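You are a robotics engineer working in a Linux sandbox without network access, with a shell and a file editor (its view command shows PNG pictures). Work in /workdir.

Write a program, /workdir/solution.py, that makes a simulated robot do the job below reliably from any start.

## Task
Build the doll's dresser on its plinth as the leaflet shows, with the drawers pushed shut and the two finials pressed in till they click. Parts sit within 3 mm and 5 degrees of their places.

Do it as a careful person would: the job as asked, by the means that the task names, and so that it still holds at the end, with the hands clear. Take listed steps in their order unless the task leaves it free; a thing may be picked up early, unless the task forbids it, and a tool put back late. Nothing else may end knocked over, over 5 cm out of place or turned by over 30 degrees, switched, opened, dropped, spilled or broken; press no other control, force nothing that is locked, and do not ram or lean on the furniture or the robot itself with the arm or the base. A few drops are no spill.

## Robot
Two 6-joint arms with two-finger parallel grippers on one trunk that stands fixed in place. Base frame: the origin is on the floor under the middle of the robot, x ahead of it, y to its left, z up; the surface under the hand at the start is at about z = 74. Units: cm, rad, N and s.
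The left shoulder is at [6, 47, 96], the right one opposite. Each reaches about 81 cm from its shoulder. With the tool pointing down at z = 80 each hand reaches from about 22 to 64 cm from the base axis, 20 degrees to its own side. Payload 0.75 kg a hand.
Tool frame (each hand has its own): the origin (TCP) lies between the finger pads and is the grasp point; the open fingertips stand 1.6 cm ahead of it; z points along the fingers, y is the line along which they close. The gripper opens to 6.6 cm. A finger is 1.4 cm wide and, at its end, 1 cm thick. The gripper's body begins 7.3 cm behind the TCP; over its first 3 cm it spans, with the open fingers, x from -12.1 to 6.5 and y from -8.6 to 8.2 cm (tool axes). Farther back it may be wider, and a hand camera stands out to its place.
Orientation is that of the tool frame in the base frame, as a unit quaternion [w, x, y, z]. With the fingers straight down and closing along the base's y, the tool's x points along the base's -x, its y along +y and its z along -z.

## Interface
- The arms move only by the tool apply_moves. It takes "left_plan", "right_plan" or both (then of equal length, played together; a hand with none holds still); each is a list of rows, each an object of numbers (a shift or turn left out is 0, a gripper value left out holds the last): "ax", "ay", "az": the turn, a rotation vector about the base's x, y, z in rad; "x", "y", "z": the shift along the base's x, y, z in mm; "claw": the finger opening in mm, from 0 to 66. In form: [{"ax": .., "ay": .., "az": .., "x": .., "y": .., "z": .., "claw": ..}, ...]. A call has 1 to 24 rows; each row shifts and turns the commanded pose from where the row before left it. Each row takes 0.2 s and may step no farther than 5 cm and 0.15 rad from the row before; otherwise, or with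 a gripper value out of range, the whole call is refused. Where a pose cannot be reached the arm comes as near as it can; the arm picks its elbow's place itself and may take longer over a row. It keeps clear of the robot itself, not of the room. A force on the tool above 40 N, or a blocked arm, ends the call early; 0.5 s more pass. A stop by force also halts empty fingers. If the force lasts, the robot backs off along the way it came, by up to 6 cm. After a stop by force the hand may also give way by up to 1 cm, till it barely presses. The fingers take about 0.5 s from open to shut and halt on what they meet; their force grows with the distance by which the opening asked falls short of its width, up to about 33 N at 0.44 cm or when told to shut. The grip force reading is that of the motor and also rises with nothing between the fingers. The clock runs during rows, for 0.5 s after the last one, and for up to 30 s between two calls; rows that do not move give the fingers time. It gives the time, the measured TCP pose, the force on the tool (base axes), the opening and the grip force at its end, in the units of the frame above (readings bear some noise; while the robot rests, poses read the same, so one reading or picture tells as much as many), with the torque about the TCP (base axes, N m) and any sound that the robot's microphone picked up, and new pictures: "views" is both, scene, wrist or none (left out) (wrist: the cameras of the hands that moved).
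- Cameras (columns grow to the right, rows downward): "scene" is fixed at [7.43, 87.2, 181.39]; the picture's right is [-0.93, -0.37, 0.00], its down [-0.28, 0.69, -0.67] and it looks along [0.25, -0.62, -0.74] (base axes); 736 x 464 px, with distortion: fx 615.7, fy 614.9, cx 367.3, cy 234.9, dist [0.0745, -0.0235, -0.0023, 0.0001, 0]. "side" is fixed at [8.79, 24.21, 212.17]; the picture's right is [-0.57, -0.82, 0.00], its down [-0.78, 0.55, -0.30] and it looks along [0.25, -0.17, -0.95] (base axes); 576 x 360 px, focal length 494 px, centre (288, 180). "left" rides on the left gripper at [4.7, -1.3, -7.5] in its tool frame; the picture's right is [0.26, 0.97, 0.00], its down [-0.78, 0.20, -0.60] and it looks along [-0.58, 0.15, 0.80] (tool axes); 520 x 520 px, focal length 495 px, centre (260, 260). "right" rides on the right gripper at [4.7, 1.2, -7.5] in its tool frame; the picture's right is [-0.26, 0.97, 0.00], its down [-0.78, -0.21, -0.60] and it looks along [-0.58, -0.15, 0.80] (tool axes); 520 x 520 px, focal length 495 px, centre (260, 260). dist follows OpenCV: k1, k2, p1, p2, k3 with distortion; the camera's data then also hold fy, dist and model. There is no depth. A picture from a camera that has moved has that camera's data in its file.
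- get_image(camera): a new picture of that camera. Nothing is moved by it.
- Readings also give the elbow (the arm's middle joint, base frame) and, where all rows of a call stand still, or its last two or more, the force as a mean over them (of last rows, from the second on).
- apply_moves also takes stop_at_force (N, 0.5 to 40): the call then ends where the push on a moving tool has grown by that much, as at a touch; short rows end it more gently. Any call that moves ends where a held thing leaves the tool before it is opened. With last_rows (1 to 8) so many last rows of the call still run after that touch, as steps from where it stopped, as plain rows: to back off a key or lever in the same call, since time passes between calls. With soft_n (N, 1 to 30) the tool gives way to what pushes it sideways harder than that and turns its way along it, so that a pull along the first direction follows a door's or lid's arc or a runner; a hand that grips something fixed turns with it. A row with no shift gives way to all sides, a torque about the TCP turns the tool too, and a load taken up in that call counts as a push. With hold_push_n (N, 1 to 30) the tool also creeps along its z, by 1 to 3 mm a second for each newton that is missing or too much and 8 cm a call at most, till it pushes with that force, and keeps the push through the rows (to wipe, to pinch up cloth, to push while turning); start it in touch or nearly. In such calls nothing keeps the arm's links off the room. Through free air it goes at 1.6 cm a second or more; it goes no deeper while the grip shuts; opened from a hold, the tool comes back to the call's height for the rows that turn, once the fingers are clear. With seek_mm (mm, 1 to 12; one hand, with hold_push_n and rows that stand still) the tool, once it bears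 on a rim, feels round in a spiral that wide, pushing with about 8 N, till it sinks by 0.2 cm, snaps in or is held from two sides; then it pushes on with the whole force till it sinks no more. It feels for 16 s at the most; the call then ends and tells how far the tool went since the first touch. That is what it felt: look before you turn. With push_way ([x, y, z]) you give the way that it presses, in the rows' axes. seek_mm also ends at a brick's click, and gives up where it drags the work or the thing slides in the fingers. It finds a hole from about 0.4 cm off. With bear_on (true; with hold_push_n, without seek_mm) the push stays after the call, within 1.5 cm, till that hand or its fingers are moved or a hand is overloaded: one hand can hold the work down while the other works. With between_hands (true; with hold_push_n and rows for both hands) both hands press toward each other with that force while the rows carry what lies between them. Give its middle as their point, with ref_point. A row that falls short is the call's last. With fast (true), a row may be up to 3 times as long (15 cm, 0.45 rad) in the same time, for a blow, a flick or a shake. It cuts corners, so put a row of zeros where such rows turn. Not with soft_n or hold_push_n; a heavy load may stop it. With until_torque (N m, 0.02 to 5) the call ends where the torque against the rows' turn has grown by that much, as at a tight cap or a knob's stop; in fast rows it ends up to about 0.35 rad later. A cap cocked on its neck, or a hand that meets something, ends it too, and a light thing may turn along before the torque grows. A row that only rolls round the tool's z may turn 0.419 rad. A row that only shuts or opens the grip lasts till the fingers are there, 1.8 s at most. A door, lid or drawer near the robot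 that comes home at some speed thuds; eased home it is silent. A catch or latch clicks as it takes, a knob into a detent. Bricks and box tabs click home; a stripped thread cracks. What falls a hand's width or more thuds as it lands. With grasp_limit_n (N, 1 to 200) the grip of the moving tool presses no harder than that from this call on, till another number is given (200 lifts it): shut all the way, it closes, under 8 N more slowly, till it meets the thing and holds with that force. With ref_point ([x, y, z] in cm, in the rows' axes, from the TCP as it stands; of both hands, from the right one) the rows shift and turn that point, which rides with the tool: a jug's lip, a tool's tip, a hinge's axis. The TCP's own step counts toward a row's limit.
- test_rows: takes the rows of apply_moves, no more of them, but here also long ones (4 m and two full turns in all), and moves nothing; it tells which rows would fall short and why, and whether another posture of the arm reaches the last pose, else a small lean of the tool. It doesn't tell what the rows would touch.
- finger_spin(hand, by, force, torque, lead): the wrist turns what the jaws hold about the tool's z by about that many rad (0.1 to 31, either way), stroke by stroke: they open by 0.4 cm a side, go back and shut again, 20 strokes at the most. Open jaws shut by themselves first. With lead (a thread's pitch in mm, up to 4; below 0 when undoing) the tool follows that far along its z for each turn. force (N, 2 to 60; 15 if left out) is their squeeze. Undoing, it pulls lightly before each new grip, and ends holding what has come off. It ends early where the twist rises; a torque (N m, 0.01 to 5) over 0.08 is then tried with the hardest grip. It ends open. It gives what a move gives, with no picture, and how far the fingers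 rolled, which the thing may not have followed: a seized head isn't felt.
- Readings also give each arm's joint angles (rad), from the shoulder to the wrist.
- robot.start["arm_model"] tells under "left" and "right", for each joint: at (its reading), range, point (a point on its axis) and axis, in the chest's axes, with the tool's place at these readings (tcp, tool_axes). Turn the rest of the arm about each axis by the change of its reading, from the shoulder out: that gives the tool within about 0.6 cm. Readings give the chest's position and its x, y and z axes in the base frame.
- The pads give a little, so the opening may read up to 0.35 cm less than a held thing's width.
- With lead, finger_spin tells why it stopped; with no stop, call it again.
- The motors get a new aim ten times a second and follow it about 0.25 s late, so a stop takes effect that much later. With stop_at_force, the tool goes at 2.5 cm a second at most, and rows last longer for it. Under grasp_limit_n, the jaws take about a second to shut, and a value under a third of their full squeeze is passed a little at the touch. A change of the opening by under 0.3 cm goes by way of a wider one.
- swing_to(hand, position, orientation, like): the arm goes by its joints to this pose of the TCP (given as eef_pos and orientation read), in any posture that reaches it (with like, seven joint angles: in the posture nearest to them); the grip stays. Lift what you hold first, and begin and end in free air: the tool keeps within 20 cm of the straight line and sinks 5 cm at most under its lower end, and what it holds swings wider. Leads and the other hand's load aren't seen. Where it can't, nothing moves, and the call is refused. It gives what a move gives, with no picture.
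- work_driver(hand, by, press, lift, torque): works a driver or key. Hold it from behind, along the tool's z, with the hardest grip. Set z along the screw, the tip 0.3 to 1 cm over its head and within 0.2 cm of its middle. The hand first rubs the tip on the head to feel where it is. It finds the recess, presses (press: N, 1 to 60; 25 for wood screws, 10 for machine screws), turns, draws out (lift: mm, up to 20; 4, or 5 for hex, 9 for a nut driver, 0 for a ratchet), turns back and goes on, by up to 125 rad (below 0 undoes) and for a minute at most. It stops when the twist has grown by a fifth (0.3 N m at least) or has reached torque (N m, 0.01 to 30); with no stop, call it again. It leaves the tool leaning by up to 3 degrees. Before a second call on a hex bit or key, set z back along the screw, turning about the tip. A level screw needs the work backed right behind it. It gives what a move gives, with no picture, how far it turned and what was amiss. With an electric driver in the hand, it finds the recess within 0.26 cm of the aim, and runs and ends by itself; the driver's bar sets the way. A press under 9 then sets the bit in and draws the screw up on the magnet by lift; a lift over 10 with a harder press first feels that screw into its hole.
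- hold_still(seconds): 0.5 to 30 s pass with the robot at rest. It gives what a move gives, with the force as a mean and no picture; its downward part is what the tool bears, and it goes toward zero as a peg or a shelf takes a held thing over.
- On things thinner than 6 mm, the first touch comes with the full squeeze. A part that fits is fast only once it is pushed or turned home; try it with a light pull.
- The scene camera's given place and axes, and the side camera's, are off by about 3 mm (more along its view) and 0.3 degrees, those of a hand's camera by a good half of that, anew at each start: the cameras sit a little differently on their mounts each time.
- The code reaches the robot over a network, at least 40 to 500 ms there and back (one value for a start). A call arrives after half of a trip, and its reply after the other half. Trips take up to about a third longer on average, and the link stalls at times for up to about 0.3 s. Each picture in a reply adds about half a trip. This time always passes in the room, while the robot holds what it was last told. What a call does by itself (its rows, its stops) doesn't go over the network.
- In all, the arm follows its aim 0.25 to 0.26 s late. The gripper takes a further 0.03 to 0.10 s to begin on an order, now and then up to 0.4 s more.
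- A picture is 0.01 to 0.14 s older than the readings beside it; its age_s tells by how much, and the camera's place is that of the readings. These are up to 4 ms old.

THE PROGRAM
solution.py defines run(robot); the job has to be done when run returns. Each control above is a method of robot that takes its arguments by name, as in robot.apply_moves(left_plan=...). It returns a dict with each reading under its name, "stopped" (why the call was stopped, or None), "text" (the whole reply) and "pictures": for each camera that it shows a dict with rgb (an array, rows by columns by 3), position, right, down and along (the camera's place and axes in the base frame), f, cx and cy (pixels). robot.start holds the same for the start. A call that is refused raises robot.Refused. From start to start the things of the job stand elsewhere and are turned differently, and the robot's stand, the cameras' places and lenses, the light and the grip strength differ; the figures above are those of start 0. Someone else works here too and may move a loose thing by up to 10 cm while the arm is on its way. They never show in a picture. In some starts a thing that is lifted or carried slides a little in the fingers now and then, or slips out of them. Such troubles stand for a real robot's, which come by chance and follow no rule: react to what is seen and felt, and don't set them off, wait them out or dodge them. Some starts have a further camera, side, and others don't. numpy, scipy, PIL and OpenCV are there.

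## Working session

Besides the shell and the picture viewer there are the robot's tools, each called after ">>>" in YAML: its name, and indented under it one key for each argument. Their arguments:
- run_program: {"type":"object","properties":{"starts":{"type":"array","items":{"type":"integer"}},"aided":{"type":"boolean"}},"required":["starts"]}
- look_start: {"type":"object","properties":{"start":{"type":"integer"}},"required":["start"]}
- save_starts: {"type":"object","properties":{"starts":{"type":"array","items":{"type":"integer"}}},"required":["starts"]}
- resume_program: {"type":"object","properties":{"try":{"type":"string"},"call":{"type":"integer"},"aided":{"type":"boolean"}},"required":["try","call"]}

Start 0 reads:
t: 0.0
left_eef_pos: [27.34, 9.58, 107.72]
left_orientation: [-0.005, 0.002, 1.0, 0.009]
left_ft_force: [-0.2, 0.0, 0.7]
left_torque: [-0.01, 0.05, 0.0]
left_opening: 6.61
left_grip_force: 0.0
left_joint angles: [1.052, 0.272, 0.0, 1.15, 0.0, 1.74, 1.047]
left_elbow: [13.13, 34.88, 123.19]
right_eef_pos: [32.0, -14.98, 103.77]
right_orientation: [-0.007, -0.003, 1.0, -0.008]
right_ft_force: [-0.3, 0.2, 0.0]
right_torque: [0.03, -0.01, 0.0]
right_opening: 6.59
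right_grip_force: 0.1
right_joint angles: [0.888, 0.195, 0.0, 1.395, 0.002, 1.574, 0.881]
right_elbow: [13.12, -37.77, 124.26]
chest position: [-0.01, -0.01, 95.99]
chest axes: [[1.0, 0.0, 0.0], [0.0, 1.0, 0.0], [0.0, 0.0, 1.0]]
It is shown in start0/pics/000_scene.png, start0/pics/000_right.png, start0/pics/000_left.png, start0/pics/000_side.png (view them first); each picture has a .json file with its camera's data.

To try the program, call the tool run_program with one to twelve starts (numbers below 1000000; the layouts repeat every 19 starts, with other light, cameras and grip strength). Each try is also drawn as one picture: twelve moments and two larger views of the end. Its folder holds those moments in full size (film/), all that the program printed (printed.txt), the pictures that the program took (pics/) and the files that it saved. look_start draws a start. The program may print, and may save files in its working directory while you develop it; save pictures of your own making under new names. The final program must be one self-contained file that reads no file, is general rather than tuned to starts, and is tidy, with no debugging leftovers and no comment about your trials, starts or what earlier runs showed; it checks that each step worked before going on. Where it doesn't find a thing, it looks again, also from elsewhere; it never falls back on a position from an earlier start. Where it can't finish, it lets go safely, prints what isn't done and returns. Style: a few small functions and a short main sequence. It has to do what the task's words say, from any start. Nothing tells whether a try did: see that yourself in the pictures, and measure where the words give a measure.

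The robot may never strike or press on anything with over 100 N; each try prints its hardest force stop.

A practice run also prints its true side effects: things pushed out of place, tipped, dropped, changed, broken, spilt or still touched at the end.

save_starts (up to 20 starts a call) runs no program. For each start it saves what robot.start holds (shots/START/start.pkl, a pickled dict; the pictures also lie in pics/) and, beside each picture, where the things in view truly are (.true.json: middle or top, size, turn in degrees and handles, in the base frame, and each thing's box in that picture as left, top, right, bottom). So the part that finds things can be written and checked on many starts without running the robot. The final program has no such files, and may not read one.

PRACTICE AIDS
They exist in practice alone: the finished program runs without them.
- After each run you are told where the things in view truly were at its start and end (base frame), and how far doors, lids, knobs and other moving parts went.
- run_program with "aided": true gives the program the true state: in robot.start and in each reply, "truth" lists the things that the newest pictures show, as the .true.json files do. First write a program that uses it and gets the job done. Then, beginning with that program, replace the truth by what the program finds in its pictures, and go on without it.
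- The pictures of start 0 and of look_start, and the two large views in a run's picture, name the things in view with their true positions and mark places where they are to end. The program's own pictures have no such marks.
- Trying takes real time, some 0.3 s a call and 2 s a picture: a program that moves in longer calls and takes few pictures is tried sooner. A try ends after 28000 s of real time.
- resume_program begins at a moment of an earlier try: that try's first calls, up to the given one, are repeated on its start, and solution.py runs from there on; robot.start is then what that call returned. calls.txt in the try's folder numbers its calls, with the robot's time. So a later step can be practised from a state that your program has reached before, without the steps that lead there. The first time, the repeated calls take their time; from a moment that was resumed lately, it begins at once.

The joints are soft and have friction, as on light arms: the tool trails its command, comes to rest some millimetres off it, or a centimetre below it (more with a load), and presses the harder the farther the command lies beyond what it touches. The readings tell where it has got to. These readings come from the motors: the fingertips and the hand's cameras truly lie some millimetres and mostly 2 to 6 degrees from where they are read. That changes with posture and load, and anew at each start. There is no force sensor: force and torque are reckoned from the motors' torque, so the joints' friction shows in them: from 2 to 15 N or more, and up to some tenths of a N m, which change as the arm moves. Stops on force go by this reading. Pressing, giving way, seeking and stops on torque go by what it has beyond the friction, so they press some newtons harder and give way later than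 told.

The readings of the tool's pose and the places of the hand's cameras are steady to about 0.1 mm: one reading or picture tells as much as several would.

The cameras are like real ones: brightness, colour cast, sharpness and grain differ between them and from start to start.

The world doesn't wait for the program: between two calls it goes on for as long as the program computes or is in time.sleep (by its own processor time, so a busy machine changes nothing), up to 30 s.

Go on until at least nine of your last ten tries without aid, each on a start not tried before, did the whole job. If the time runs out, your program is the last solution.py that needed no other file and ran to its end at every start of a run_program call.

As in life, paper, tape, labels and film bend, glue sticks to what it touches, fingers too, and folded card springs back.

```bash
cd /workdir; ls -laR . | head -50; cat start0/pics/*.json; nproc; free -g; python3 -c "import cv2, numpy, scipy; print(cv2.__version__, numpy.__version__, scipy.__version__)"
```

```text
.:
total 16
drwxr-xr-x  4 agent agent 4096 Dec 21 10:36 .
drwxr-xr-x 22 root  root  4096 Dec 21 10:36 ..
drwxr-xr-x  2 agent agent 4096 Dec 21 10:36 pics
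drwxr-xr-x  3 agent agent 4096 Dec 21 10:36 start0

./pics:
total 8
drwxr-xr-x 2 agent agent 4096 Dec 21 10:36 .
drwxr-xr-x 4 agent agent 4096 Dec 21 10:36 ..

./start0:
total 12
drwxr-xr-x 3 agent agent 4096 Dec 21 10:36 .
drwxr-xr-x 4 agent agent 4096 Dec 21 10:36 ..
drwxr-xr-x 2 agent agent 4096 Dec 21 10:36 pics

./start0/pics:
total 1472
drwxr-xr-x 2 agent agent   4096 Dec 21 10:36 .
drwxr-xr-x 3 agent agent   4096 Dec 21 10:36 ..
-rw-r--r-- 1 agent agent    193 Jan  1  1970 000_left.json
-rw-r--r-- 1 agent agent 343442 Jan  1  1970 000_left.png
-rw-r--r-- 1 agent agent    197 Jan  1  1970 000_right.json
-rw-r--r-- 1 agent agent 349537 Jan  1  1970 000_right.png
-rw-r--r-- 1 agent agent    274 Jan  1  1970 000_scene.json
-rw-r--r-- 1 agent agent 475008 Jan  1  1970 000_scene.png
-rw-r--r-- 1 agent agent    194 Jan  1  1970 000_side.json
-rw-r--r-- 1 agent agent 311291 Jan  1  1970 000_side.png
{"position": [22.7, 8.17, 115.29], "right": [-0.2511, 0.9677, 0.0202], "down": [0.7833, 0.1909, 0.5916], "along": [0.5686, 0.1643, -0.806], "f": 495.3, "cx": 260.0, "cy": 260.0, "age_s": 0.049}{"position": [27.39, -13.7, 111.37], "right": [0.2509, 0.9679, -0.0183], "down": [0.7854, -0.1924, 0.5883], "along": [0.5658, -0.1619, -0.8085], "f": 495.3, "cx": 260.0, "cy": 260.0, "age_s": 0.04}{"position": [7.43, 87.2, 181.39], "right": [-0.9284, -0.3715, 0.0], "down": [-0.2754, 0.6882, -0.6712], "along": [0.2494, -0.6232, -0.7413], "f": 615.7, "cx": 367.3, "cy": 234.9, "fy": 614.9, "dist": [0.0745, -0.0235, -0.0023, 0.0001, 0], "model": "radial", "age_s": 0.118}{"position": [8.79, 24.21, 212.17], "right": [-0.5734, -0.8193, 0.0], "down": [-0.7805, 0.5463, -0.3039], "along": [0.249, -0.1742, -0.9527], "f": 494.5, "cx": 288.0, "cy": 180.0, "age_s": 0.12}2
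               total        used        free      shared  buff/cache   available
Mem:               3           0           3           0           0           3
Swap:              0           0           0
4.12.0 2.3.5 1.16.1
```

View /workdir/start0/pics/000_scene.png

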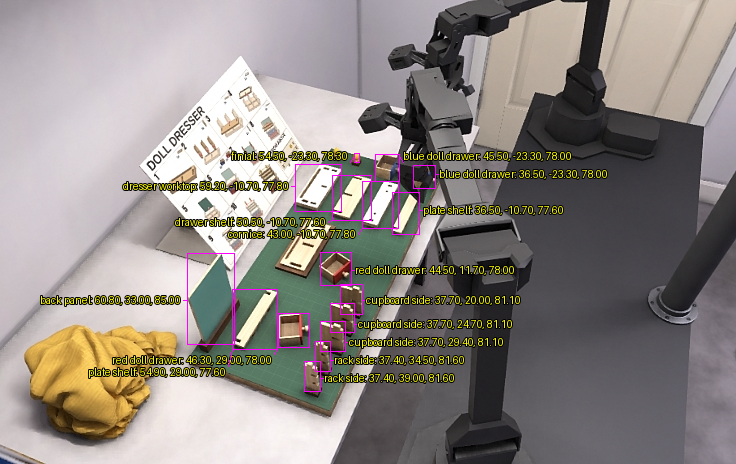

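View /workdir/start0/pics/000_right.png

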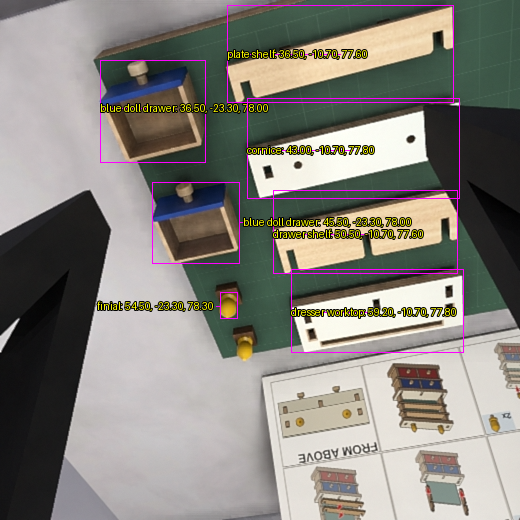

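View /workdir/start0/pics/000_left.png

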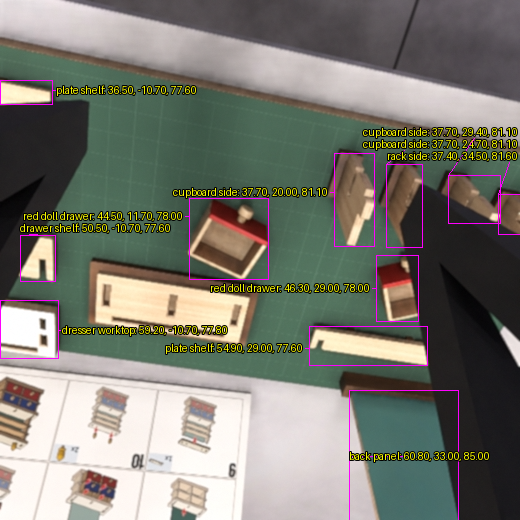

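View /workdir/start0/pics/000_side.png

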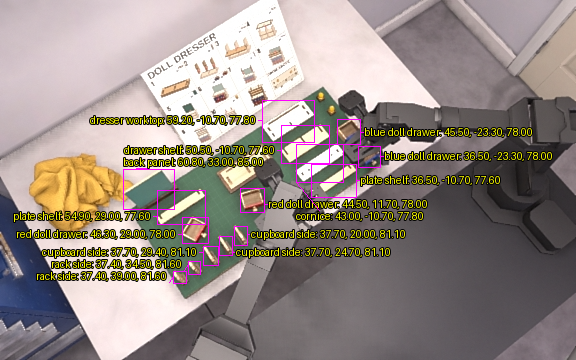

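>>> save_starts:
  starts: [0,1,2,3,4,5,6,7,8,9,10,11,12,13,14,15,16,17,18]

```text
shots/0: start.pkl, pics/000_scene.true.json, pics/000_right.true.json, pics/000_left.true.json, pics/000_side.true.json
shots/1: start.pkl, pics/000_scene.true.json, pics/000_right.true.json, pics/000_left.true.json, pics/000_side.true.json
shots/2: start.pkl, pics/000_scene.true.json, pics/000_right.true.json, pics/000_left.true.json, pics/000_side.true.json
shots/3: start.pkl, pics/000_scene.true.json, pics/000_right.true.json, pics/000_left.true.json, pics/000_side.true.json
shots/4: start.pkl, pics/000_scene.true.json, pics/000_right.true.json, pics/000_left.true.json, pics/000_side.true.json
shots/5: start.pkl, pics/000_scene.true.json, pics/000_right.true.json, pics/000_left.true.json, pics/000_side.true.json
shots/6: start.pkl, pics/000_scene.true.json, pics/000_right.true.json, pics/000_left.true.json, pics/000_side.true.json
shots/7: start.pkl, pics/000_scene.true.json, pics/000_right.true.json, pics/000_left.true.json, pics/000_side.true.json
shots/8: start.pkl, pics/000_scene.true.json, pics/000_right.true.json, pics/000_left.true.json, pics/000_side.true.json
shots/9: start.pkl, pics/000_scene.true.json, pics/000_right.true.json, pics/000_left.true.json, pics/000_side.true.json
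shots/10: start.pkl, pics/000_scene.true.json, pics/000_right.true.json, pics/000_left.true.json, pics/000_side.true.json
shots/11: start.pkl, pics/000_scene.true.json, pics/000_right.true.json, pics/000_left.true.json, pics/000_side.true.json
shots/12: start.pkl, pics/000_scene.true.json, pics/000_right.true.json, pics/000_left.true.json, pics/000_side.true.json
shots/13: start.pkl, pics/000_scene.true.json, pics/000_right.true.json, pics/000_left.true.json, pics/000_side.true.json
shots/14: start.pkl, pics/000_scene.true.json, pics/000_right.true.json, pics/000_left.true.json, pics/000_side.true.json
shots/15: start.pkl, pics/000_scene.true.json, pics/000_right.true.json, pics/000_left.true.json, pics/000_side.true.json
shots/16: start.pkl, pics/000_scene.true.json, pics/000_right.true.json, pics/000_left.true.json, pics/000_side.true.json
shots/17: start.pkl, pics/000_scene.true.json, pics/000_right.true.json, pics/000_left.true.json, pics/000_side.true.json
shots/18: start.pkl, pics/000_scene.true.json, pics/000_right.true.json, pics/000_left.true.json, pics/000_side.true.json
```

```bash
cd /workdir; ls shots/0/pics shots/1/pics; cat shots/0/pics/000_scene.true.json; echo; python3 -c "
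import pickle
d=pickle.load(open('shots/0/start.pkl','rb'))
for k,v in d.items():
    if k=='pictures':
        for c,p in v.items(): print(c,{a:(b if a!='rgb' else b.shape) for a,b in p.items()})
    else: print(k,repr(v))
"
```

```text
shots/0/pics:
000_left.json
000_left.png
000_left.true.json
000_right.json
000_right.png
000_right.true.json
000_scene.json
000_scene.png
000_scene.true.json
000_side.json
000_side.png
000_side.true.json

shots/1/pics:
000_left.json
000_left.png
000_left.true.json
000_right.json
000_right.png
000_right.true.json
000_scene.json
000_scene.png
000_scene.true.json
000_side.json
000_side.png
000_side.true.json
{"time_s": 0.0, "things": [{"name": "cupboard side", "centre": [37.7, 20.0, 81.1], "size": [0.6, 4.5, 8.8], "yaw": -90.0, "tilt": 0, "foot_top_z": [76.7, 85.5], "box": [340, 284, 362, 314]}, {"name": "cupboard side", "centre": [37.7, 24.7, 81.1], "size": [0.6, 4.5, 8.8], "yaw": -90.0, "tilt": 0, "foot_top_z": [76.7, 85.5], "box": [330, 303, 354, 332]}, {"name": "cupboard side", "centre": [37.7, 29.4, 81.1], "size": [0.6, 4.5, 8.8], "yaw": -90.0, "tilt": 0, "foot_top_z": [76.7, 85.5], "box": [320, 321, 345, 351]}, {"name": "drawer shelf", "centre": [50.5, -10.7, 77.6], "size": [14.2, 4.5, 0.6], "yaw": -90.0, "tilt": 0, "foot_top_z": [77.3, 77.9], "box": [332, 175, 371, 220]}, {"name": "dresser worktop", "centre": [59.2, -10.7, 77.8], "size": [14.6, 5.8, 1.0], "yaw": -90.0, "tilt": 0, "foot_top_z": [77.3, 78.3], "box": [295, 164, 341, 211]}, {"name": "back panel", "centre": [60.8, 33.0, 85.0], "size": [11.0, 0.5, 17.0], "yaw": -90.0, "tilt": 0, "foot_top_z": [76.5, 93.4], "box": [187, 253, 234, 344]}, {"name": "red doll drawer", "centre": [44.5, 11.7, 78.0], "size": [5.5, 5.8, 3.1], "yaw": -108.0, "tilt": 0, "foot_top_z": [76.5, 79.6], "box":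 [320, 252, 351, 285]}, {"name": "red doll drawer", "centre": [46.3, 29.0, 78.0], "size": [5.5, 5.8, 3.1], "yaw": -63.0, "tilt": 0, "foot_top_z": [76.5, 79.6], "box": [278, 313, 309, 347]}, {"name": "blue doll drawer", "centre": [45.5, -23.3, 78.0], "size": [5.5, 5.8, 3.1], "yaw": -90.0, "tilt": 0, "foot_top_z": [76.5, 79.6], "box": [375, 154, 399, 181]}, {"name": "blue doll drawer", "centre": [36.5, -23.3, 78.0], "size": [5.5, 5.8, 3.1], "yaw": -90.0, "tilt": 0, "foot_top_z": [76.5, 79.6], "box": [413, 165, 435, 188]}, {"name": "rack side", "centre": [37.4, 34.5, 81.6], "size": [0.6, 2.4, 9.8], "yaw": -90.0, "tilt": 0, "foot_top_z": [76.7, 86.5], "box": [315, 341, 330, 371]}, {"name": "rack side", "centre": [37.4, 39.0, 81.6], "size": [0.6, 2.4, 9.8], "yaw": -90.0, "tilt": 0, "foot_top_z": [76.7, 86.5], "box": [304, 361, 320, 391]}, {"name": "plate shelf", "centre": [36.5, -10.7, 77.6], "size": [14.2, 2.4, 0.6], "yaw": -90.0, "tilt": 0, "foot_top_z": [77.3, 77.9], "box": [392, 192, 419, 234]}, {"name": "plate shelf", "centre": [54.9, 29.0, 77.6], "size": [14.2, 2.4, 0.6], "yaw": -90.0, "tilt": 0, "foot_top_z": [77.3, 77.9], "box": [232, 289, 277, 349]}, {"name": "cornice", "centre": [43.0, -10.7, 77.8], "size": [14.6, 3.7, 1.0], "yaw": -90.0, "tilt": 0, "foot_top_z": [77.3, 78.3], "box": [362, 181, 398, 228]}, {"name": "finial", "centre": [54.5, -23.3, 78.3], "size": [1.4, 1.4, 3.2], "yaw": -90.0, "tilt": 0, "foot_top_z": [76.7, 79.9], "box": [354, 153, 359, 162]}]}
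stopped None
text 't: 0.0\nleft_eef_pos: [27.34, 9.58, 107.72]\nleft_orientation: [-0.005, 0.002, 1.0, 0.009]\nleft_ft_force: [-0.2, 0.0, 0.7]\nleft_torque: [-0.01, 0.05, 0.0]\nleft_opening: 6.61\nleft_grip_force: 0.0\nleft_joint angles: [1.052, 0.272, 0.0, 1.15, 0.0, 1.74, 1.047]\nleft_elbow: [13.13, 34.88, 123.19]\nright_eef_pos: [32.0, -14.98, 103.77]\nright_orientation: [-0.007, -0.003, 1.0, -0.008]\nright_ft_force: [-0.3, 0.2, 0.0]\nright_torque: [0.03, -0.01, 0.0]\nright_opening: 6.59\nright_grip_force: 0.1\nright_joint angles: [0.888, 0.195, 0.0, 1.395, 0.002, 1.574, 0.881]\nright_elbow: [13.12, -37.77, 124.26]\nchest position: [-0.01, -0.01, 95.99]\nchest axes: [[1.0, 0.0, 0.0], [0.0, 1.0, 0.0], [0.0, 0.0, 1.0]]'
t 0.0
left_eef_pos [27.34, 9.58, 107.72]
left_orientation [-0.005, 0.002, 1.0, 0.009]
left_ft_force [-0.2, 0.0, 0.7]
left_torque [-0.01, 0.05, 0.0]
left_opening 6.61
left_grip_force 0.0
left_joint angles [1.052, 0.272, 0.0, 1.15, 0.0, 1.74, 1.047]
left_elbow [13.13, 34.88, 123.19]
right_eef_pos [32.0, -14.98, 103.77]
right_orientation [-0.007, -0.003, 1.0, -0.008]
right_ft_force [-0.3, 0.2, 0.0]
right_torque [0.03, -0.01, 0.0]
right_opening 6.59
right_grip_force 0.1
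right_joint angles [0.888, 0.195, 0.0, 1.395, 0.002, 1.574, 0.881]
right_elbow [13.12, -37.77, 124.26]
chest position [-0.01, -0.01, 95.99]
chest axes [[1.0, 0.0, 0.0], [0.0, 1.0, 0.0], [0.0, 0.0, 1.0]]
scene {'position': array([  7.43,  87.2 , 181.39]), 'right': array([-0.9284, -0.3715,  0.    ]), 'down': array([-0.2754,  0.6882, -0.6712]), 'along': array([ 0.2494, -0.6232, -0.7413]), 'f': 615.7, 'cx': 367.3, 'cy': 234.9, 'fy': 614.9, 'dist': array([ 0.0745, -0.0235, -0.0023,  0.0001,  0.    ]), 'model': 'radial', 'age_s': 0.118, 'rgb': (464, 736, 3)}
right {'position': array([ 27.39, -13.7 , 111.37]), 'right': array([ 0.2509,  0.9679, -0.0183]), 'down': array([ 0.7854, -0.1924,  0.5883]), 'along': array([ 0.5658, -0.1619, -0.8085]), 'f': 495.3, 'cx': 260.0, 'cy': 260.0, 'age_s': 0.04, 'rgb': (520, 520, 3)}
left {'position': array([ 22.7 ,   8.17, 115.29]), 'right': array([-0.2511,  0.9677,  0.0202]), 'down': array([0.7833, 0.1909, 0.5916]), 'along': array([ 0.5686,  0.1643, -0.806 ]), 'f': 495.3, 'cx': 260.0, 'cy': 260.0, 'age_s': 0.049, 'rgb': (520, 520, 3)}
side {'position': array([  8.79,  24.21, 212.17]), 'right': array([-0.5734, -0.8193,  0.    ]), 'down': array([-0.7805,  0.5463, -0.3039]), 'along': array([ 0.249 , -0.1742, -0.9527]), 'f': 494.5, 'cx': 288.0, 'cy': 180.0, 'age_s': 0.12, 'rgb': (360, 576, 3)}
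arm_model {'left': {'at': [1.05243, 0.27297, 0.0, 1.15052, 0.00052, 1.7394, 1.04772], 'range': [[-3.05433, 3.05433], [-1.81514, 1.22173], [0.0, 0.0], [0.03491, 3.10669], [-3.05433, 3.05433], [-1.8326, 2.19911], [-3.05433, 3.05433]], 'point': [[6.0, 47.0, -4.8], [6.0, 47.0, 0.0], [6.0, 47.0, 0.0], [12.85, 34.99, 27.28], [22.65, 17.81, 30.22], [27.55, 9.22, 31.69], [27.43, 9.41, 21.22]], 'axis': [[0.0, 0.0, -1.0], [0.8686, 0.4954, 0.0], [0.0, 0.0, 0.0], [0.8686, 0.4954, 0.0], [-0.4901, 0.8592, -0.1468], [0.8687, 0.4954, -0.0006], [0.011, -0.0182, 0.9998]], 'slides': [False, False, False, False, False, False, False], 'tcp': [27.34, 9.58, 11.72], 'tool_axes': [[-0.9999, 0.0039, 0.0103], [0.0041, 0.9998, 0.0181], [-0.0102, 0.0182, -0.9998]]}, 'right': {'at': [0.88855, 0.1946, 0.0, 1.39399, 0.00175, 1.57359, 0.88209], 'range': [[-3.05433, 3.05433], [-1.81514, 1.22173], [0.0, 0.0], [0.03491, 3.10669], [-3.05433, 3.05433], [-1.8326, 2.19911], [-3.05433, 3.05433]], 'point': [[6.0, -47.0, -4.81], [6.0, -47.0, 0.0], [6.0, -47.0, 0.0], [13.34, -37.96, 28.28], [25.95, -22.44, 27.92], [32.26, -14.68, 27.75], [32.11, -14.84, 17.27]], 'axis': [[0.0, 0.0, 1.0], [-0.7761, 0.6306, 0.0], [0.0, 0.0, 0.0], [-0.7761, 0.6306, 0.0], [0.6305, 0.776, -0.0179], [-0.7761, 0.6306, 0.0017], [-0.0143, -0.015, -0.9998]], 'slides': [False, False, False, False, False, False, False], 'tcp': [31.98, -14.98, 7.77], 'tool_axes': [[-0.9999, -0.0056, 0.0136], [-0.0058, 0.9999, -0.0149], [-0.0135, -0.015, -0.9998]]}}
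```

```bash
cd /workdir; mkdir -p tmp; cat > tools.py <<'E'
import pickle, json, numpy as np, cv2
from PIL import Image
def load(s): return pickle.load(open(f'/workdir/shots/{s}/start.pkl','rb'))
def truth(s):
    out={}
    import glob
    for f in glob.glob(f'/workdir/shots/{s}/pics/*.true.json'):
        for t in json.load(open(f))['things']:
            out[(t['name'],tuple(t['centre']))]=t
    return sorted(out.values(), key=lambda t:(t['name'],t['centre']))
def up(a,k): return cv2.resize(a,None,fx=k,fy=k,interpolation=cv2.INTER_CUBIC)
def save(n,a): Image.fromarray(a).save(f'/workdir/tmp/{n}.png')
E
python3 -c "
from tools import *
for s in range(19):
    print('--',s, [k for k in ('scene','side','left','right') if k in load(s)])
    for t in truth(s): print('  ',t['name'],t['centre'],t['yaw'],t['tilt'], {k:v for k,v in t.items() if k not in ('name','centre','yaw','tilt','size','box','foot_top_z')})
" | head -120
python3 -c "
from tools import *
d=load(0)
save('a',up(d['scene']['rgb'][40:430,120:460],3))
save('b',up(d['right']['rgb'],2))
save('c',up(d['left']['rgb'],2))
"
```

```text
-- 0 []
   back panel [60.8, 33.0, 85.0] -90.0 0 {}
   blue doll drawer [36.5, -23.3, 78.0] -90.0 0 {}
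   blue doll drawer [45.5, -23.3, 78.0] -90.0 0 {}
   cornice [43.0, -10.7, 77.8] -90.0 0 {}
   cupboard side [37.7, 20.0, 81.1] -90.0 0 {}
   cupboard side [37.7, 24.7, 81.1] -90.0 0 {}
   cupboard side [37.7, 29.4, 81.1] -90.0 0 {}
   drawer shelf [50.5, -10.7, 77.6] -90.0 0 {}
   dresser worktop [59.2, -10.7, 77.8] -90.0 0 {}
   finial [54.5, -23.3, 78.3] -90.0 0 {}
   plate shelf [36.5, -10.7, 77.6] -90.0 0 {}
   plate shelf [54.9, 29.0, 77.6] -90.0 0 {}
   rack side [37.4, 34.5, 81.6] -90.0 0 {}
   rack side [37.4, 39.0, 81.6] -90.0 0 {}
   red doll drawer [44.5, 11.7, 78.0] -108.0 0 {}
   red doll drawer [46.3, 29.0, 78.0] -63.0 0 {}
-- 1 []
   back panel [55.8, 33.0, 85.0] -90.0 0 {}
   blue doll drawer [31.5, -23.3, 78.0] -90.0 0 {}
   blue doll drawer [38.4, 2.2, 78.0] 56.0 0 {}
   cornice [38.0, -10.7, 77.8] -90.0 0 {}
   cupboard side [32.7, 20.0, 81.1] -90.0 0 {}
   cupboard side [32.7, 24.7, 81.1] -90.0 0 {}
   cupboard side [32.7, 29.4, 81.1] -90.0 0 {}
   drawer shelf [45.5, -10.7, 77.6] -90.0 0 {}
   dresser worktop [54.2, -10.7, 77.8] -90.0 0 {}
   finial [49.5, -23.3, 78.3] -90.0 0 {}
   plate shelf [31.5, -10.7, 77.6] -90.0 0 {}
   plate shelf [49.9, 29.0, 77.6] -90.0 0 {}
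   rack side [32.4, 34.5, 81.6] -90.0 0 {}
   rack side [32.4, 39.0, 81.6] -90.0 0 {}
   red doll drawer [38.9, 13.7, 78.0] 41.0 0 {}
   red doll drawer [43.4, 28.6, 78.0] 104.0 0 {}
-- 2 []
   back panel [55.8, 28.0, 85.0] -90.0 0 {}
   blue doll drawer [30.6, -27.6, 78.0] 75.0 0 {}
   blue doll drawer [43.9, -27.6, 78.0] -105.0 0 {}
   cornice [38.0, -15.7, 77.8] -90.0 0 {}
   cupboard side [32.7, 15.0, 81.1] -90.0 0 {}
   cupboard side [32.7, 19.7, 81.1] -90.0 0 {}
   cupboard side [32.7, 24.4, 81.1] -90.0 0 {}
   drawer shelf [45.5, -15.7, 77.6] -90.0 0 {}
   dresser worktop [54.2, -15.7, 77.8] -90.0 0 {}
   finial [49.5, -28.3, 78.3] -90.0 0 {}
   plate shelf [31.5, -15.7, 77.6] -90.0 0 {}
   plate shelf [49.9, 24.0, 77.6] -90.0 0 {}
   rack side [32.4, 29.5, 81.6] -90.0 0 {}
   rack side [32.4, 34.0, 81.6] -90.0 0 {}
   red doll drawer [37.1, 7.7, 78.0] 8.0 0 {}
   red doll drawer [39.8, 31.4, 78.0] 120.0 0 {}
-- 3 []
   back panel [60.8, 38.0, 85.0] -90.0 0 {}
   blue doll drawer [36.5, -18.3, 78.0] -90.0 0 {}
   blue doll drawer [45.5, -18.3, 78.0] -90.0 0 {}
   cornice [43.0, -5.7, 77.8] -90.0 0 {}
   cupboard side [37.7, 25.0, 81.1] -90.0 0 {}
   cupboard side [37.7, 29.7, 81.1] -90.0 0 {}
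   cupboard side [37.7, 34.4, 81.1] -90.0 0 {}
   drawer shelf [50.5, -5.7, 77.6] -90.0 0 {}
   dresser worktop [59.2, -5.7, 77.8] -90.0 0 {}
   finial [54.5, -18.3, 78.3] -90.0 0 {}
   plate shelf [36.5, -5.7, 77.6] -90.0 0 {}
   plate shelf [54.9, 34.0, 77.6] -90.0 0 {}
   rack side [37.4, 39.5, 81.6] -90.0 0 {}
   rack side [37.4, 44.0, 81.6] -90.0 0 {}
   red doll drawer [38.2, 8.0, 78.0] -173.0 0 {}
   red doll drawer [47.5, 41.3, 78.0] -117.0 0 {}
-- 4 []
   back panel [55.8, 43.0, 85.0] -90.0 0 {}
   blue doll drawer [31.5, -13.3, 78.0] -90.0 0 {}
   blue doll drawer [40.5, -13.3, 78.0] -90.0 0 {}
   cornice [38.0, -0.7, 77.8] -90.0 0 {}
   cupboard side [32.7, 30.0, 81.1] -90.0 0 {}
   cupboard side [32.7, 34.7, 81.1] -90.0 0 {}
   cupboard side [32.7, 39.4, 81.1] -90.0 0 {}
   drawer shelf [45.5, -0.7, 77.6] -90.0 0 {}
   dresser worktop [54.2, -0.7, 77.8] -90.0 0 {}
   finial [49.5, -13.3, 78.3] -90.0 0 {}
   plate shelf [31.5, -0.7, 77.6] -90.0 0 {}
   plate shelf [49.9, 39.0, 77.6] -90.0 0 {}
   rack side [32.4, 44.5, 81.6] -90.0 0 {}
   rack side [32.4, 49.0, 81.6] -90.0 0 {}
   red doll drawer [32.1, 20.6, 78.0] 40.0 0 {}
   red doll drawer [39.6, 35.6, 78.0] 0.0 0 {}
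-- 5 []
   back panel [55.8, 28.0, 85.0] -90.0 0 {}
   blue doll drawer [30.7, -4.4, 78.0] -3.0 0 {}
   blue doll drawer [39.4, -2.2, 78.0] 120.0 0 {}
   cornice [38.0, -15.7, 77.8] -90.0 0 {}
   cupboard side [32.7, 15.0, 81.1] -90.0 0 {}
   cupboard side [32.7, 19.7, 81.1] -90.0 0 {}
   cupboard side [32.7, 24.4, 81.1] -90.0 0 {}
   drawer shelf [45.5, -15.7, 77.6] -90.0 0 {}
   dresser worktop [54.2, -15.7, 77.8] -90.0 0 {}
   finial [49.5, -28.3, 78.3] -90.0 0 {}
   plate shelf [31.5, -15.7, 77.6] -90.0 0 {}
   plate shelf [49.9, 24.0, 77.6] -90.0 0 {}
   rack side [32.4, 29.5, 81.6] -90.0 0 {}
   rack side [32.4, 34.0, 81.6] -90.0 0 {}
   red doll drawer [40.3, 6.3, 78.0] -103.0 0 {}
   red doll drawer [43.2, 30.8, 78.0] -70.0 0 {}
-- 6 []
   back panel [65.8, 43.0, 85.0] -90.0 0 {}
   blue doll drawer [41.5, -13.3, 78.0] -90.0 0 {}
   blue doll drawer [50.5, -13.3, 78.0] -90.0 0 {}
   cornice [48.0, -0.7, 77.8] -90.0 0 {}
   cupboard side [42.7, 30.0, 81.1] -90.0 0 {}
   cupboard side [42.7, 34.7, 81.1] -90.0 0 {}
   cupboard side [42.7, 39.4, 81.1] -90.0 0 {}
   drawer shelf [55.5, -0.7, 77.6] -90.0 0 {}
   dresser worktop [64.2, -0.7, 77.8] -90.0 0 {}
   finial [59.5, -13.3, 78.3] -90.0 0 {}
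   plate shelf [41.5, -0.7, 77.6] -90.0 0 {}
   plate shelf [59.9, 39.0, 77.6] -90.0 0 {}
   rack side [42.4, 44.5, 81.6] -90.0 0 {}
   rack side [42.4, 49.0, 81.6] -90.0 0 {}
   red doll drawer [47.7, 14.1, 78.0] -105.0 0 {}
   red doll drawer [49.7, 45.7, 78.0] -112.0 0 {}
-- 7 []Exception ignored on flushing sys.stdout:
BrokenPipeError: [Errno 32] Broken pipe
Traceback (most recent call last):
  File "<string>", line 4, in <module>
    save('a',up(d['scene']['rgb'][40:430,120:460],3))
                ~^^^^^^^^^
KeyError: 'scene'
```

View /workdir/tmp/a.png

```text
The path /workdir/tmp/a.png does not exist. Please provide a valid path.
```

View /workdir/tmp/b.png

```text
The path /workdir/tmp/b.png does not exist. Please provide a valid path.
```

View /workdir/tmp/c.png

```text
The path /workdir/tmp/c.png does not exist. Please provide a valid path.
```

```bash
cd /workdir; python3 -c "
from tools import *
d=load(0)['pictures']
save('a',up(d['scene']['rgb'][40:430,120:460],3))
save('b',up(d['right']['rgb'],2))
save('c',up(d['left']['rgb'],2))
for s in range(19):
    T=truth(s)
    bp=[t for t in T if t['name']=='cornice'][0]
    print(s,list(load(s)['pictures']),len(T),bp['centre'],bp['yaw'],[(t['name'][:4],round(t['centre'][0]-bp['centre'][0],1),round(t['centre'][1]-bp['centre'][1],1),t['yaw']) for t in T if 'doll' in t['name']])
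for s in range(19):
    T=truth(s)
    bp=[t for t in T if t['name']=='cornice'][0]
    print(s,[(t['name'][:4],round(t['centre'][0]-bp['centre'][0],1),round(t['centre'][1]-bp['centre'][1],1),t['yaw']) for t in T if 'doll' not in t['name']])
"
```

```text
0 ['scene', 'right', 'left', 'side'] 16 [43.0, -10.7, 77.8] -90.0 [('blue', -6.5, -12.6, -90.0), ('blue', 2.5, -12.6, -90.0), ('red ', 1.5, 22.4, -108.0), ('red ', 3.3, 39.7, -63.0)]
1 ['scene', 'right', 'left', 'side'] 16 [38.0, -10.7, 77.8] -90.0 [('blue', -6.5, -12.6, -90.0), ('blue', 0.4, 12.9, 56.0), ('red ', 0.9, 24.4, 41.0), ('red ', 5.4, 39.3, 104.0)]
2 ['scene', 'right', 'left', 'side'] 16 [38.0, -15.7, 77.8] -90.0 [('blue', -7.4, -11.9, 75.0), ('blue', 5.9, -11.9, -105.0), ('red ', -0.9, 23.4, 8.0), ('red ', 1.8, 47.1, 120.0)]
3 ['scene', 'right', 'left', 'side'] 16 [43.0, -5.7, 77.8] -90.0 [('blue', -6.5, -12.6, -90.0), ('blue', 2.5, -12.6, -90.0), ('red ', -4.8, 13.7, -173.0), ('red ', 4.5, 47.0, -117.0)]
4 ['scene', 'right', 'left', 'side'] 16 [38.0, -0.7, 77.8] -90.0 [('blue', -6.5, -12.6, -90.0), ('blue', 2.5, -12.6, -90.0), ('red ', -5.9, 21.3, 40.0), ('red ', 1.6, 36.3, 0.0)]
5 ['scene', 'right', 'left', 'side'] 16 [38.0, -15.7, 77.8] -90.0 [('blue', -7.3, 11.3, -3.0), ('blue', 1.4, 13.5, 120.0), ('red ', 2.3, 22.0, -103.0), ('red ', 5.2, 46.5, -70.0)]
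6 ['scene', 'right', 'left', 'side'] 16 [48.0, -0.7, 77.8] -90.0 [('blue', -6.5, -12.6, -90.0), ('blue', 2.5, -12.6, -90.0), ('red ', -0.3, 14.8, -105.0), ('red ', 1.7, 46.4, -112.0)]
7 ['scene', 'right', 'left', 'side'] 16 [43.0, -15.7, 77.8] -90.0 [('blue', 2.5, -12.6, -90.0), ('blue', 2.6, 19.7, -92.0), ('red ', 5.6, 34.6, 0.0), ('red ', 5.9, 48.2, 174.0)]
8 ['scene', 'right', 'left', 'side'] 16 [43.0, -10.7, 77.8] -90.0 [('blue', -6.5, -12.6, -90.0), ('blue', 2.5, -12.6, -90.0), ('red ', -0.9, 15.0, 28.0), ('red ', 2.2, 47.5, 66.0)]
9 ['scene', 'right', 'left', 'side'] 16 [38.0, -15.7, 77.8] -90.0 [('blue', -6.5, -12.6, -90.0), ('blue', 5.8, -11.7, -94.0), ('red ', -4.9, 21.3, -103.0), ('red ', 1.7, 47.9, 175.0)]
10 ['scene', 'right', 'left', 'side'] 16 [38.0, -15.7, 77.8] -90.0 [('blue', -6.1, -12.9, 144.0), ('blue', 2.5, -12.6, -90.0), ('red ', -3.6, 25.7, -100.0), ('red ', 2.8, 43.2, -90.0)]
11 ['scene', 'right', 'left', 'side'] 16 [43.0, -10.7, 77.8] -90.0 [('blue', -6.5, -12.6, -90.0), ('blue', -6.4, 20.3, -82.0), ('red ', 2.1, 29.2, 172.0), ('red ', 5.5, 42.1, -84.0)]
12 ['scene', 'right', 'left', 'side'] 16 [38.0, -15.7, 77.8] -90.0 [('blue', -6.5, -12.6, -90.0), ('blue', 2.5, -12.6, -90.0), ('red ', 1.8, 33.1, 159.0), ('red ', 2.1, 19.6, -20.0)]
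13 ['scene', 'right', 'left', 'side'] 16 [38.0, -15.7, 77.8] -90.0 [('blue', -1.6, 18.8, -129.0), ('blue', 1.4, -11.5, 179.0), ('red ', 4.4, 47.0, -164.0), ('red ', 5.3, 38.2, 23.0)]
14 ['scene', 'right', 'left', 'side'] 16 [38.0, -15.7, 77.8] -90.0 [('blue', -6.5, -12.6, -90.0), ('blue', 2.5, -12.6, -90.0), ('red ', -7.4, 22.8, -171.0), ('red ', 2.0, 24.5, 110.0)]
15 ['scene', 'right', 'left', 'side'] 16 [43.0, -5.7, 77.8] -90.0 [('blue', -5.5, -12.4, 25.0), ('blue', 2.5, -12.6, -90.0), ('red ', -1.6, 14.3, -114.0), ('red ', -0.2, 49.3, 90.0)]
16 ['scene', 'right', 'left', 'side'] 16 [43.0, -15.7, 77.8] -90.0 [('blue', -6.5, -12.6, -90.0), ('blue', 2.1, -12.3, 113.0), ('red ', -4.2, 24.6, -175.0), ('red ', 1.2, 48.4, -87.0)]
17 ['scene', 'right', 'left', 'side'] 16 [43.0, -5.7, 77.8] -90.0 [('blue', -6.5, -12.6, -90.0), ('blue', 2.5, -12.6, -90.0), ('red ', -2.0, 25.1, -29.0), ('red ', 2.6, 12.9, 78.0)]
18 ['scene', 'right', 'left', 'side'] 16 [48.0, -10.7, 77.8] -90.0 [('blue', -7.5, -13.3, -171.0), ('blue', 1.2, -12.9, 167.0), ('red ', -5.1, 16.4, -113.0), ('red ', 2.5, 43.1, 6.0)]
0 [('back', 17.8, 43.7, -90.0), ('corn', 0.0, 0.0, -90.0), ('cupb', -5.3, 30.7, -90.0), ('cupb', -5.3, 35.4, -90.0), ('cupb', -5.3, 40.1, -90.0), ('draw', 7.5, 0.0, -90.0), ('dres', 16.2, 0.0, -90.0), ('fini', 11.5, -12.6, -90.0), ('plat', -6.5, 0.0, -90.0), ('plat', 11.9, 39.7, -90.0), ('rack', -5.6, 45.2, -90.0), ('rack', -5.6, 49.7, -90.0)]
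1 [('back', 17.8, 43.7, -90.0), ('corn', 0.0, 0.0, -90.0), ('cupb', -5.3, 30.7, -90.0), ('cupb', -5.3, 35.4, -90.0), ('cupb', -5.3, 40.1, -90.0), ('draw', 7.5, 0.0, -90.0), ('dres', 16.2, 0.0, -90.0), ('fini', 11.5, -12.6, -90.0), ('plat', -6.5, 0.0, -90.0), ('plat', 11.9, 39.7, -90.0), ('rack', -5.6, 45.2, -90.0), ('rack', -5.6, 49.7, -90.0)]
2 [('back', 17.8, 43.7, -90.0), ('corn', 0.0, 0.0, -90.0), ('cupb', -5.3, 30.7, -90.0), ('cupb', -5.3, 35.4, -90.0), ('cupb', -5.3, 40.1, -90.0), ('draw', 7.5, 0.0, -90.0), ('dres', 16.2, 0.0, -90.0), ('fini', 11.5, -12.6, -90.0), ('plat', -6.5, 0.0, -90.0), ('plat', 11.9, 39.7, -90.0), ('rack', -5.6, 45.2, -90.0), ('rack', -5.6, 49.7, -90.0)]
3 [('back', 17.8, 43.7, -90.0), ('corn', 0.0, 0.0, -90.0), ('cupb', -5.3, 30.7, -90.0), ('cupb', -5.3, 35.4, -90.0), ('cupb', -5.3, 40.1, -90.0), ('draw', 7.5, 0.0, -90.0), ('dres', 16.2, 0.0, -90.0), ('fini', 11.5, -12.6, -90.0), ('plat', -6.5, 0.0, -90.0), ('plat', 11.9, 39.7, -90.0), ('rack', -5.6, 45.2, -90.0), ('rack', -5.6, 49.7, -90.0)]
4 [('back', 17.8, 43.7, -90.0), ('corn', 0.0, 0.0, -90.0), ('cupb', -5.3, 30.7, -90.0), ('cupb', -5.3, 35.4, -90.0), ('cupb', -5.3, 40.1, -90.0), ('draw', 7.5, 0.0, -90.0), ('dres', 16.2, 0.0, -90.0), ('fini', 11.5, -12.6, -90.0), ('plat', -6.5, 0.0, -90.0), ('plat', 11.9, 39.7, -90.0), ('rack', -5.6, 45.2, -90.0), ('rack', -5.6, 49.7, -90.0)]
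5 [('back', 17.8, 43.7, -90.0), ('corn', 0.0, 0.0, -90.0), ('cupb', -5.3, 30.7, -90.0), ('cupb', -5.3, 35.4, -90.0), ('cupb', -5.3, 40.1, -90.0), ('draw', 7.5, 0.0, -90.0), ('dres', 16.2, 0.0, -90.0), ('fini', 11.5, -12.6, -90.0), ('plat', -6.5, 0.0, -90.0), ('plat', 11.9, 39.7, -90.0), ('rack', -5.6, 45.2, -90.0), ('rack', -5.6, 49.7, -90.0)]
6 [('back', 17.8, 43.7, -90.0), ('corn', 0.0, 0.0, -90.0), ('cupb', -5.3, 30.7, -90.0), ('cupb', -5.3, 35.4, -90.0), ('cupb', -5.3, 40.1, -90.0), ('draw', 7.5, 0.0, -90.0), ('dres', 16.2, 0.0, -90.0), ('fini', 11.5, -12.6, -90.0), ('plat', -6.5, 0.0, -90.0), ('plat', 11.9, 39.7, -90.0), ('rack', -5.6, 45.2, -90.0), ('rack', -5.6, 49.7, -90.0)]
7 [('back', 17.8, 43.7, -90.0), ('corn', 0.0, 0.0, -90.0), ('cupb', -5.3, 30.7, -90.0), ('cupb', -5.3, 35.4, -90.0), ('cupb', -5.3, 40.1, -90.0), ('draw', 7.5, 0.0, -90.0), ('dres', 16.2, 0.0, -90.0), ('fini', 11.5, -12.6, -90.0), ('plat', -6.5, 0.0, -90.0), ('plat', 11.9, 39.7, -90.0), ('rack', -5.6, 45.2, -90.0), ('rack', -5.6, 49.7, -90.0)]
8 [('back', 17.8, 43.7, -90.0), ('corn', 0.0, 0.0, -90.0), ('cupb', -5.3, 30.7, -90.0), ('cupb', -5.3, 35.4, -90.0), ('cupb', -5.3, 40.1, -90.0), ('draw', 7.5, 0.0, -90.0), ('dres', 16.2, 0.0, -90.0), ('fini', 11.5, -12.6, -90.0), ('plat', -6.5, 0.0, -90.0), ('plat', 11.9, 39.7, -90.0), ('rack', -5.6, 45.2, -90.0), ('rack', -5.6, 49.7, -90.0)]
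9 [('back', 17.8, 43.7, -90.0), ('corn', 0.0, 0.0, -90.0), ('cupb', -5.3, 30.7, -90.0), ('cupb', -5.3, 35.4, -90.0), ('cupb', -5.3, 40.1, -90.0), ('draw', 7.5, 0.0, -90.0), ('dres', 16.2, 0.0, -90.0), ('fini', 11.5, -12.6, -90.0), ('plat', -6.5, 0.0, -90.0), ('plat', 11.9, 39.7, -90.0), ('rack', -5.6, 45.2, -90.0), ('rack', -5.6, 49.7, -90.0)]
10 [('back', 17.8, 43.7, -90.0), ('corn', 0.0, 0.0, -90.0), ('cupb', -5.3, 30.7, -90.0), ('cupb', -5.3, 35.4, -90.0), ('cupb', -5.3, 40.1, -90.0), ('draw', 7.5, 0.0, -90.0), ('dres', 16.2, 0.0, -90.0), ('fini', 11.5, -12.6, -90.0), ('plat', -6.5, 0.0, -90.0), ('plat', 11.9, 39.7, -90.0), ('rack', -5.6, 45.2, -90.0), ('rack', -5.6, 49.7, -90.0)]
11 [('back', 17.8, 43.7, -90.0), ('corn', 0.0, 0.0, -90.0), ('cupb', -5.3, 30.7, -90.0), ('cupb', -5.3, 35.4, -90.0), ('cupb', -5.3, 40.1, -90.0), ('draw', 7.5, 0.0, -90.0), ('dres', 16.2, 0.0, -90.0), ('fini', 11.5, -12.6, -90.0), ('plat', -6.5, 0.0, -90.0), ('plat', 11.9, 39.7, -90.0), ('rack', -5.6, 45.2, -90.0), ('rack', -5.6, 49.7, -90.0)]
12 [('back', 17.8, 43.7, -90.0), ('corn', 0.0, 0.0, -90.0), ('cupb', -5.3, 30.7, -90.0), ('cupb', -5.3, 35.4, -90.0), ('cupb', -5.3, 40.1, -90.0), ('draw', 7.5, 0.0, -90.0), ('dres', 16.2, 0.0, -90.0), ('fini', 11.5, -12.6, -90.0), ('plat', -6.5, 0.0, -90.0), ('plat', 11.9, 39.7, -90.0), ('rack', -5.6, 45.2, -90.0), ('rack', -5.6, 49.7, -90.0)]
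13 [('back', 17.8, 43.7, -90.0), ('corn', 0.0, 0.0, -90.0), ('cupb', -5.3, 30.7, -90.0), ('cupb', -5.3, 35.4, -90.0), ('cupb', -5.3, 40.1, -90.0), ('draw', 7.5, 0.0, -90.0), ('dres', 16.2, 0.0, -90.0), ('fini', 11.5, -12.6, -90.0), ('plat', -6.5, 0.0, -90.0), ('plat', 11.9, 39.7, -90.0), ('rack', -5.6, 45.2, -90.0), ('rack', -5.6, 49.7, -90.0)]
14 [('back', 17.8, 43.7, -90.0), ('corn', 0.0, 0.0, -90.0), ('cupb', -5.3, 30.7, -90.0), ('cupb', -5.3, 35.4, -90.0), ('cupb', -5.3, 40.1, -90.0), ('draw', 7.5, 0.0, -90.0), ('dres', 16.2, 0.0, -90.0), ('fini', 11.5, -12.6, -90.0), ('plat', -6.5, 0.0, -90.0), ('plat', 11.9, 39.7, -90.0), ('rack', -5.6, 45.2, -90.0), ('rack', -5.6, 49.7, -90.0)]
15 [('back', 17.8, 43.7, -90.0), ('corn', 0.0, 0.0, -90.0), ('cupb', -5.3, 30.7, -90.0), ('cupb', -5.3, 35.4, -90.0), ('cupb', -5.3, 40.1, -90.0), ('draw', 7.5, 0.0, -90.0), ('dres', 16.2, 0.0, -90.0), ('fini', 11.5, -12.6, -90.0), ('plat', -6.5, 0.0, -90.0), ('plat', 11.9, 39.7, -90.0), ('rack', -5.6, 45.2, -90.0), ('rack', -5.6, 49.7, -90.0)]
16 [('back', 17.8, 43.7, -90.0), ('corn', 0.0, 0.0, -90.0), ('cupb', -5.3, 30.7, -90.0), ('cupb', -5.3, 35.4, -90.0), ('cupb', -5.3, 40.1, -90.0), ('draw', 7.5, 0.0, -90.0), ('dres', 16.2, 0.0, -90.0), ('fini', 11.5, -12.6, -90.0), ('plat', -6.5, 0.0, -90.0), ('plat', 11.9, 39.7, -90.0), ('rack', -5.6, 45.2, -90.0), ('rack', -5.6, 49.7, -90.0)]
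17 [('back', 17.8, 43.7, -90.0), ('corn', 0.0, 0.0, -90.0), ('cupb', -5.3, 30.7, -90.0), ('cupb', -5.3, 35.4, -90.0), ('cupb', -5.3, 40.1, -90.0), ('draw', 7.5, 0.0, -90.0), ('dres', 16.2, 0.0, -90.0), ('fini', 11.5, -12.6, -90.0), ('plat', -6.5, 0.0, -90.0), ('plat', 11.9, 39.7, -90.0), ('rack', -5.6, 45.2, -90.0), ('rack', -5.6, 49.7, -90.0)]
18 [('back', 17.8, 43.7, -90.0), ('corn', 0.0, 0.0, -90.0), ('cupb', -5.3, 30.7, -90.0), ('cupb', -5.3, 35.4, -90.0), ('cupb', -5.3, 40.1, -90.0), ('draw', 7.5, 0.0, -90.0), ('dres', 16.2, 0.0, -90.0), ('fini', 11.5, -12.6, -90.0), ('plat', -6.5, 0.0, -90.0), ('plat', 11.9, 39.7, -90.0), ('rack', -5.6, 45.2, -90.0), ('rack', -5.6, 49.7, -90.0)]
```

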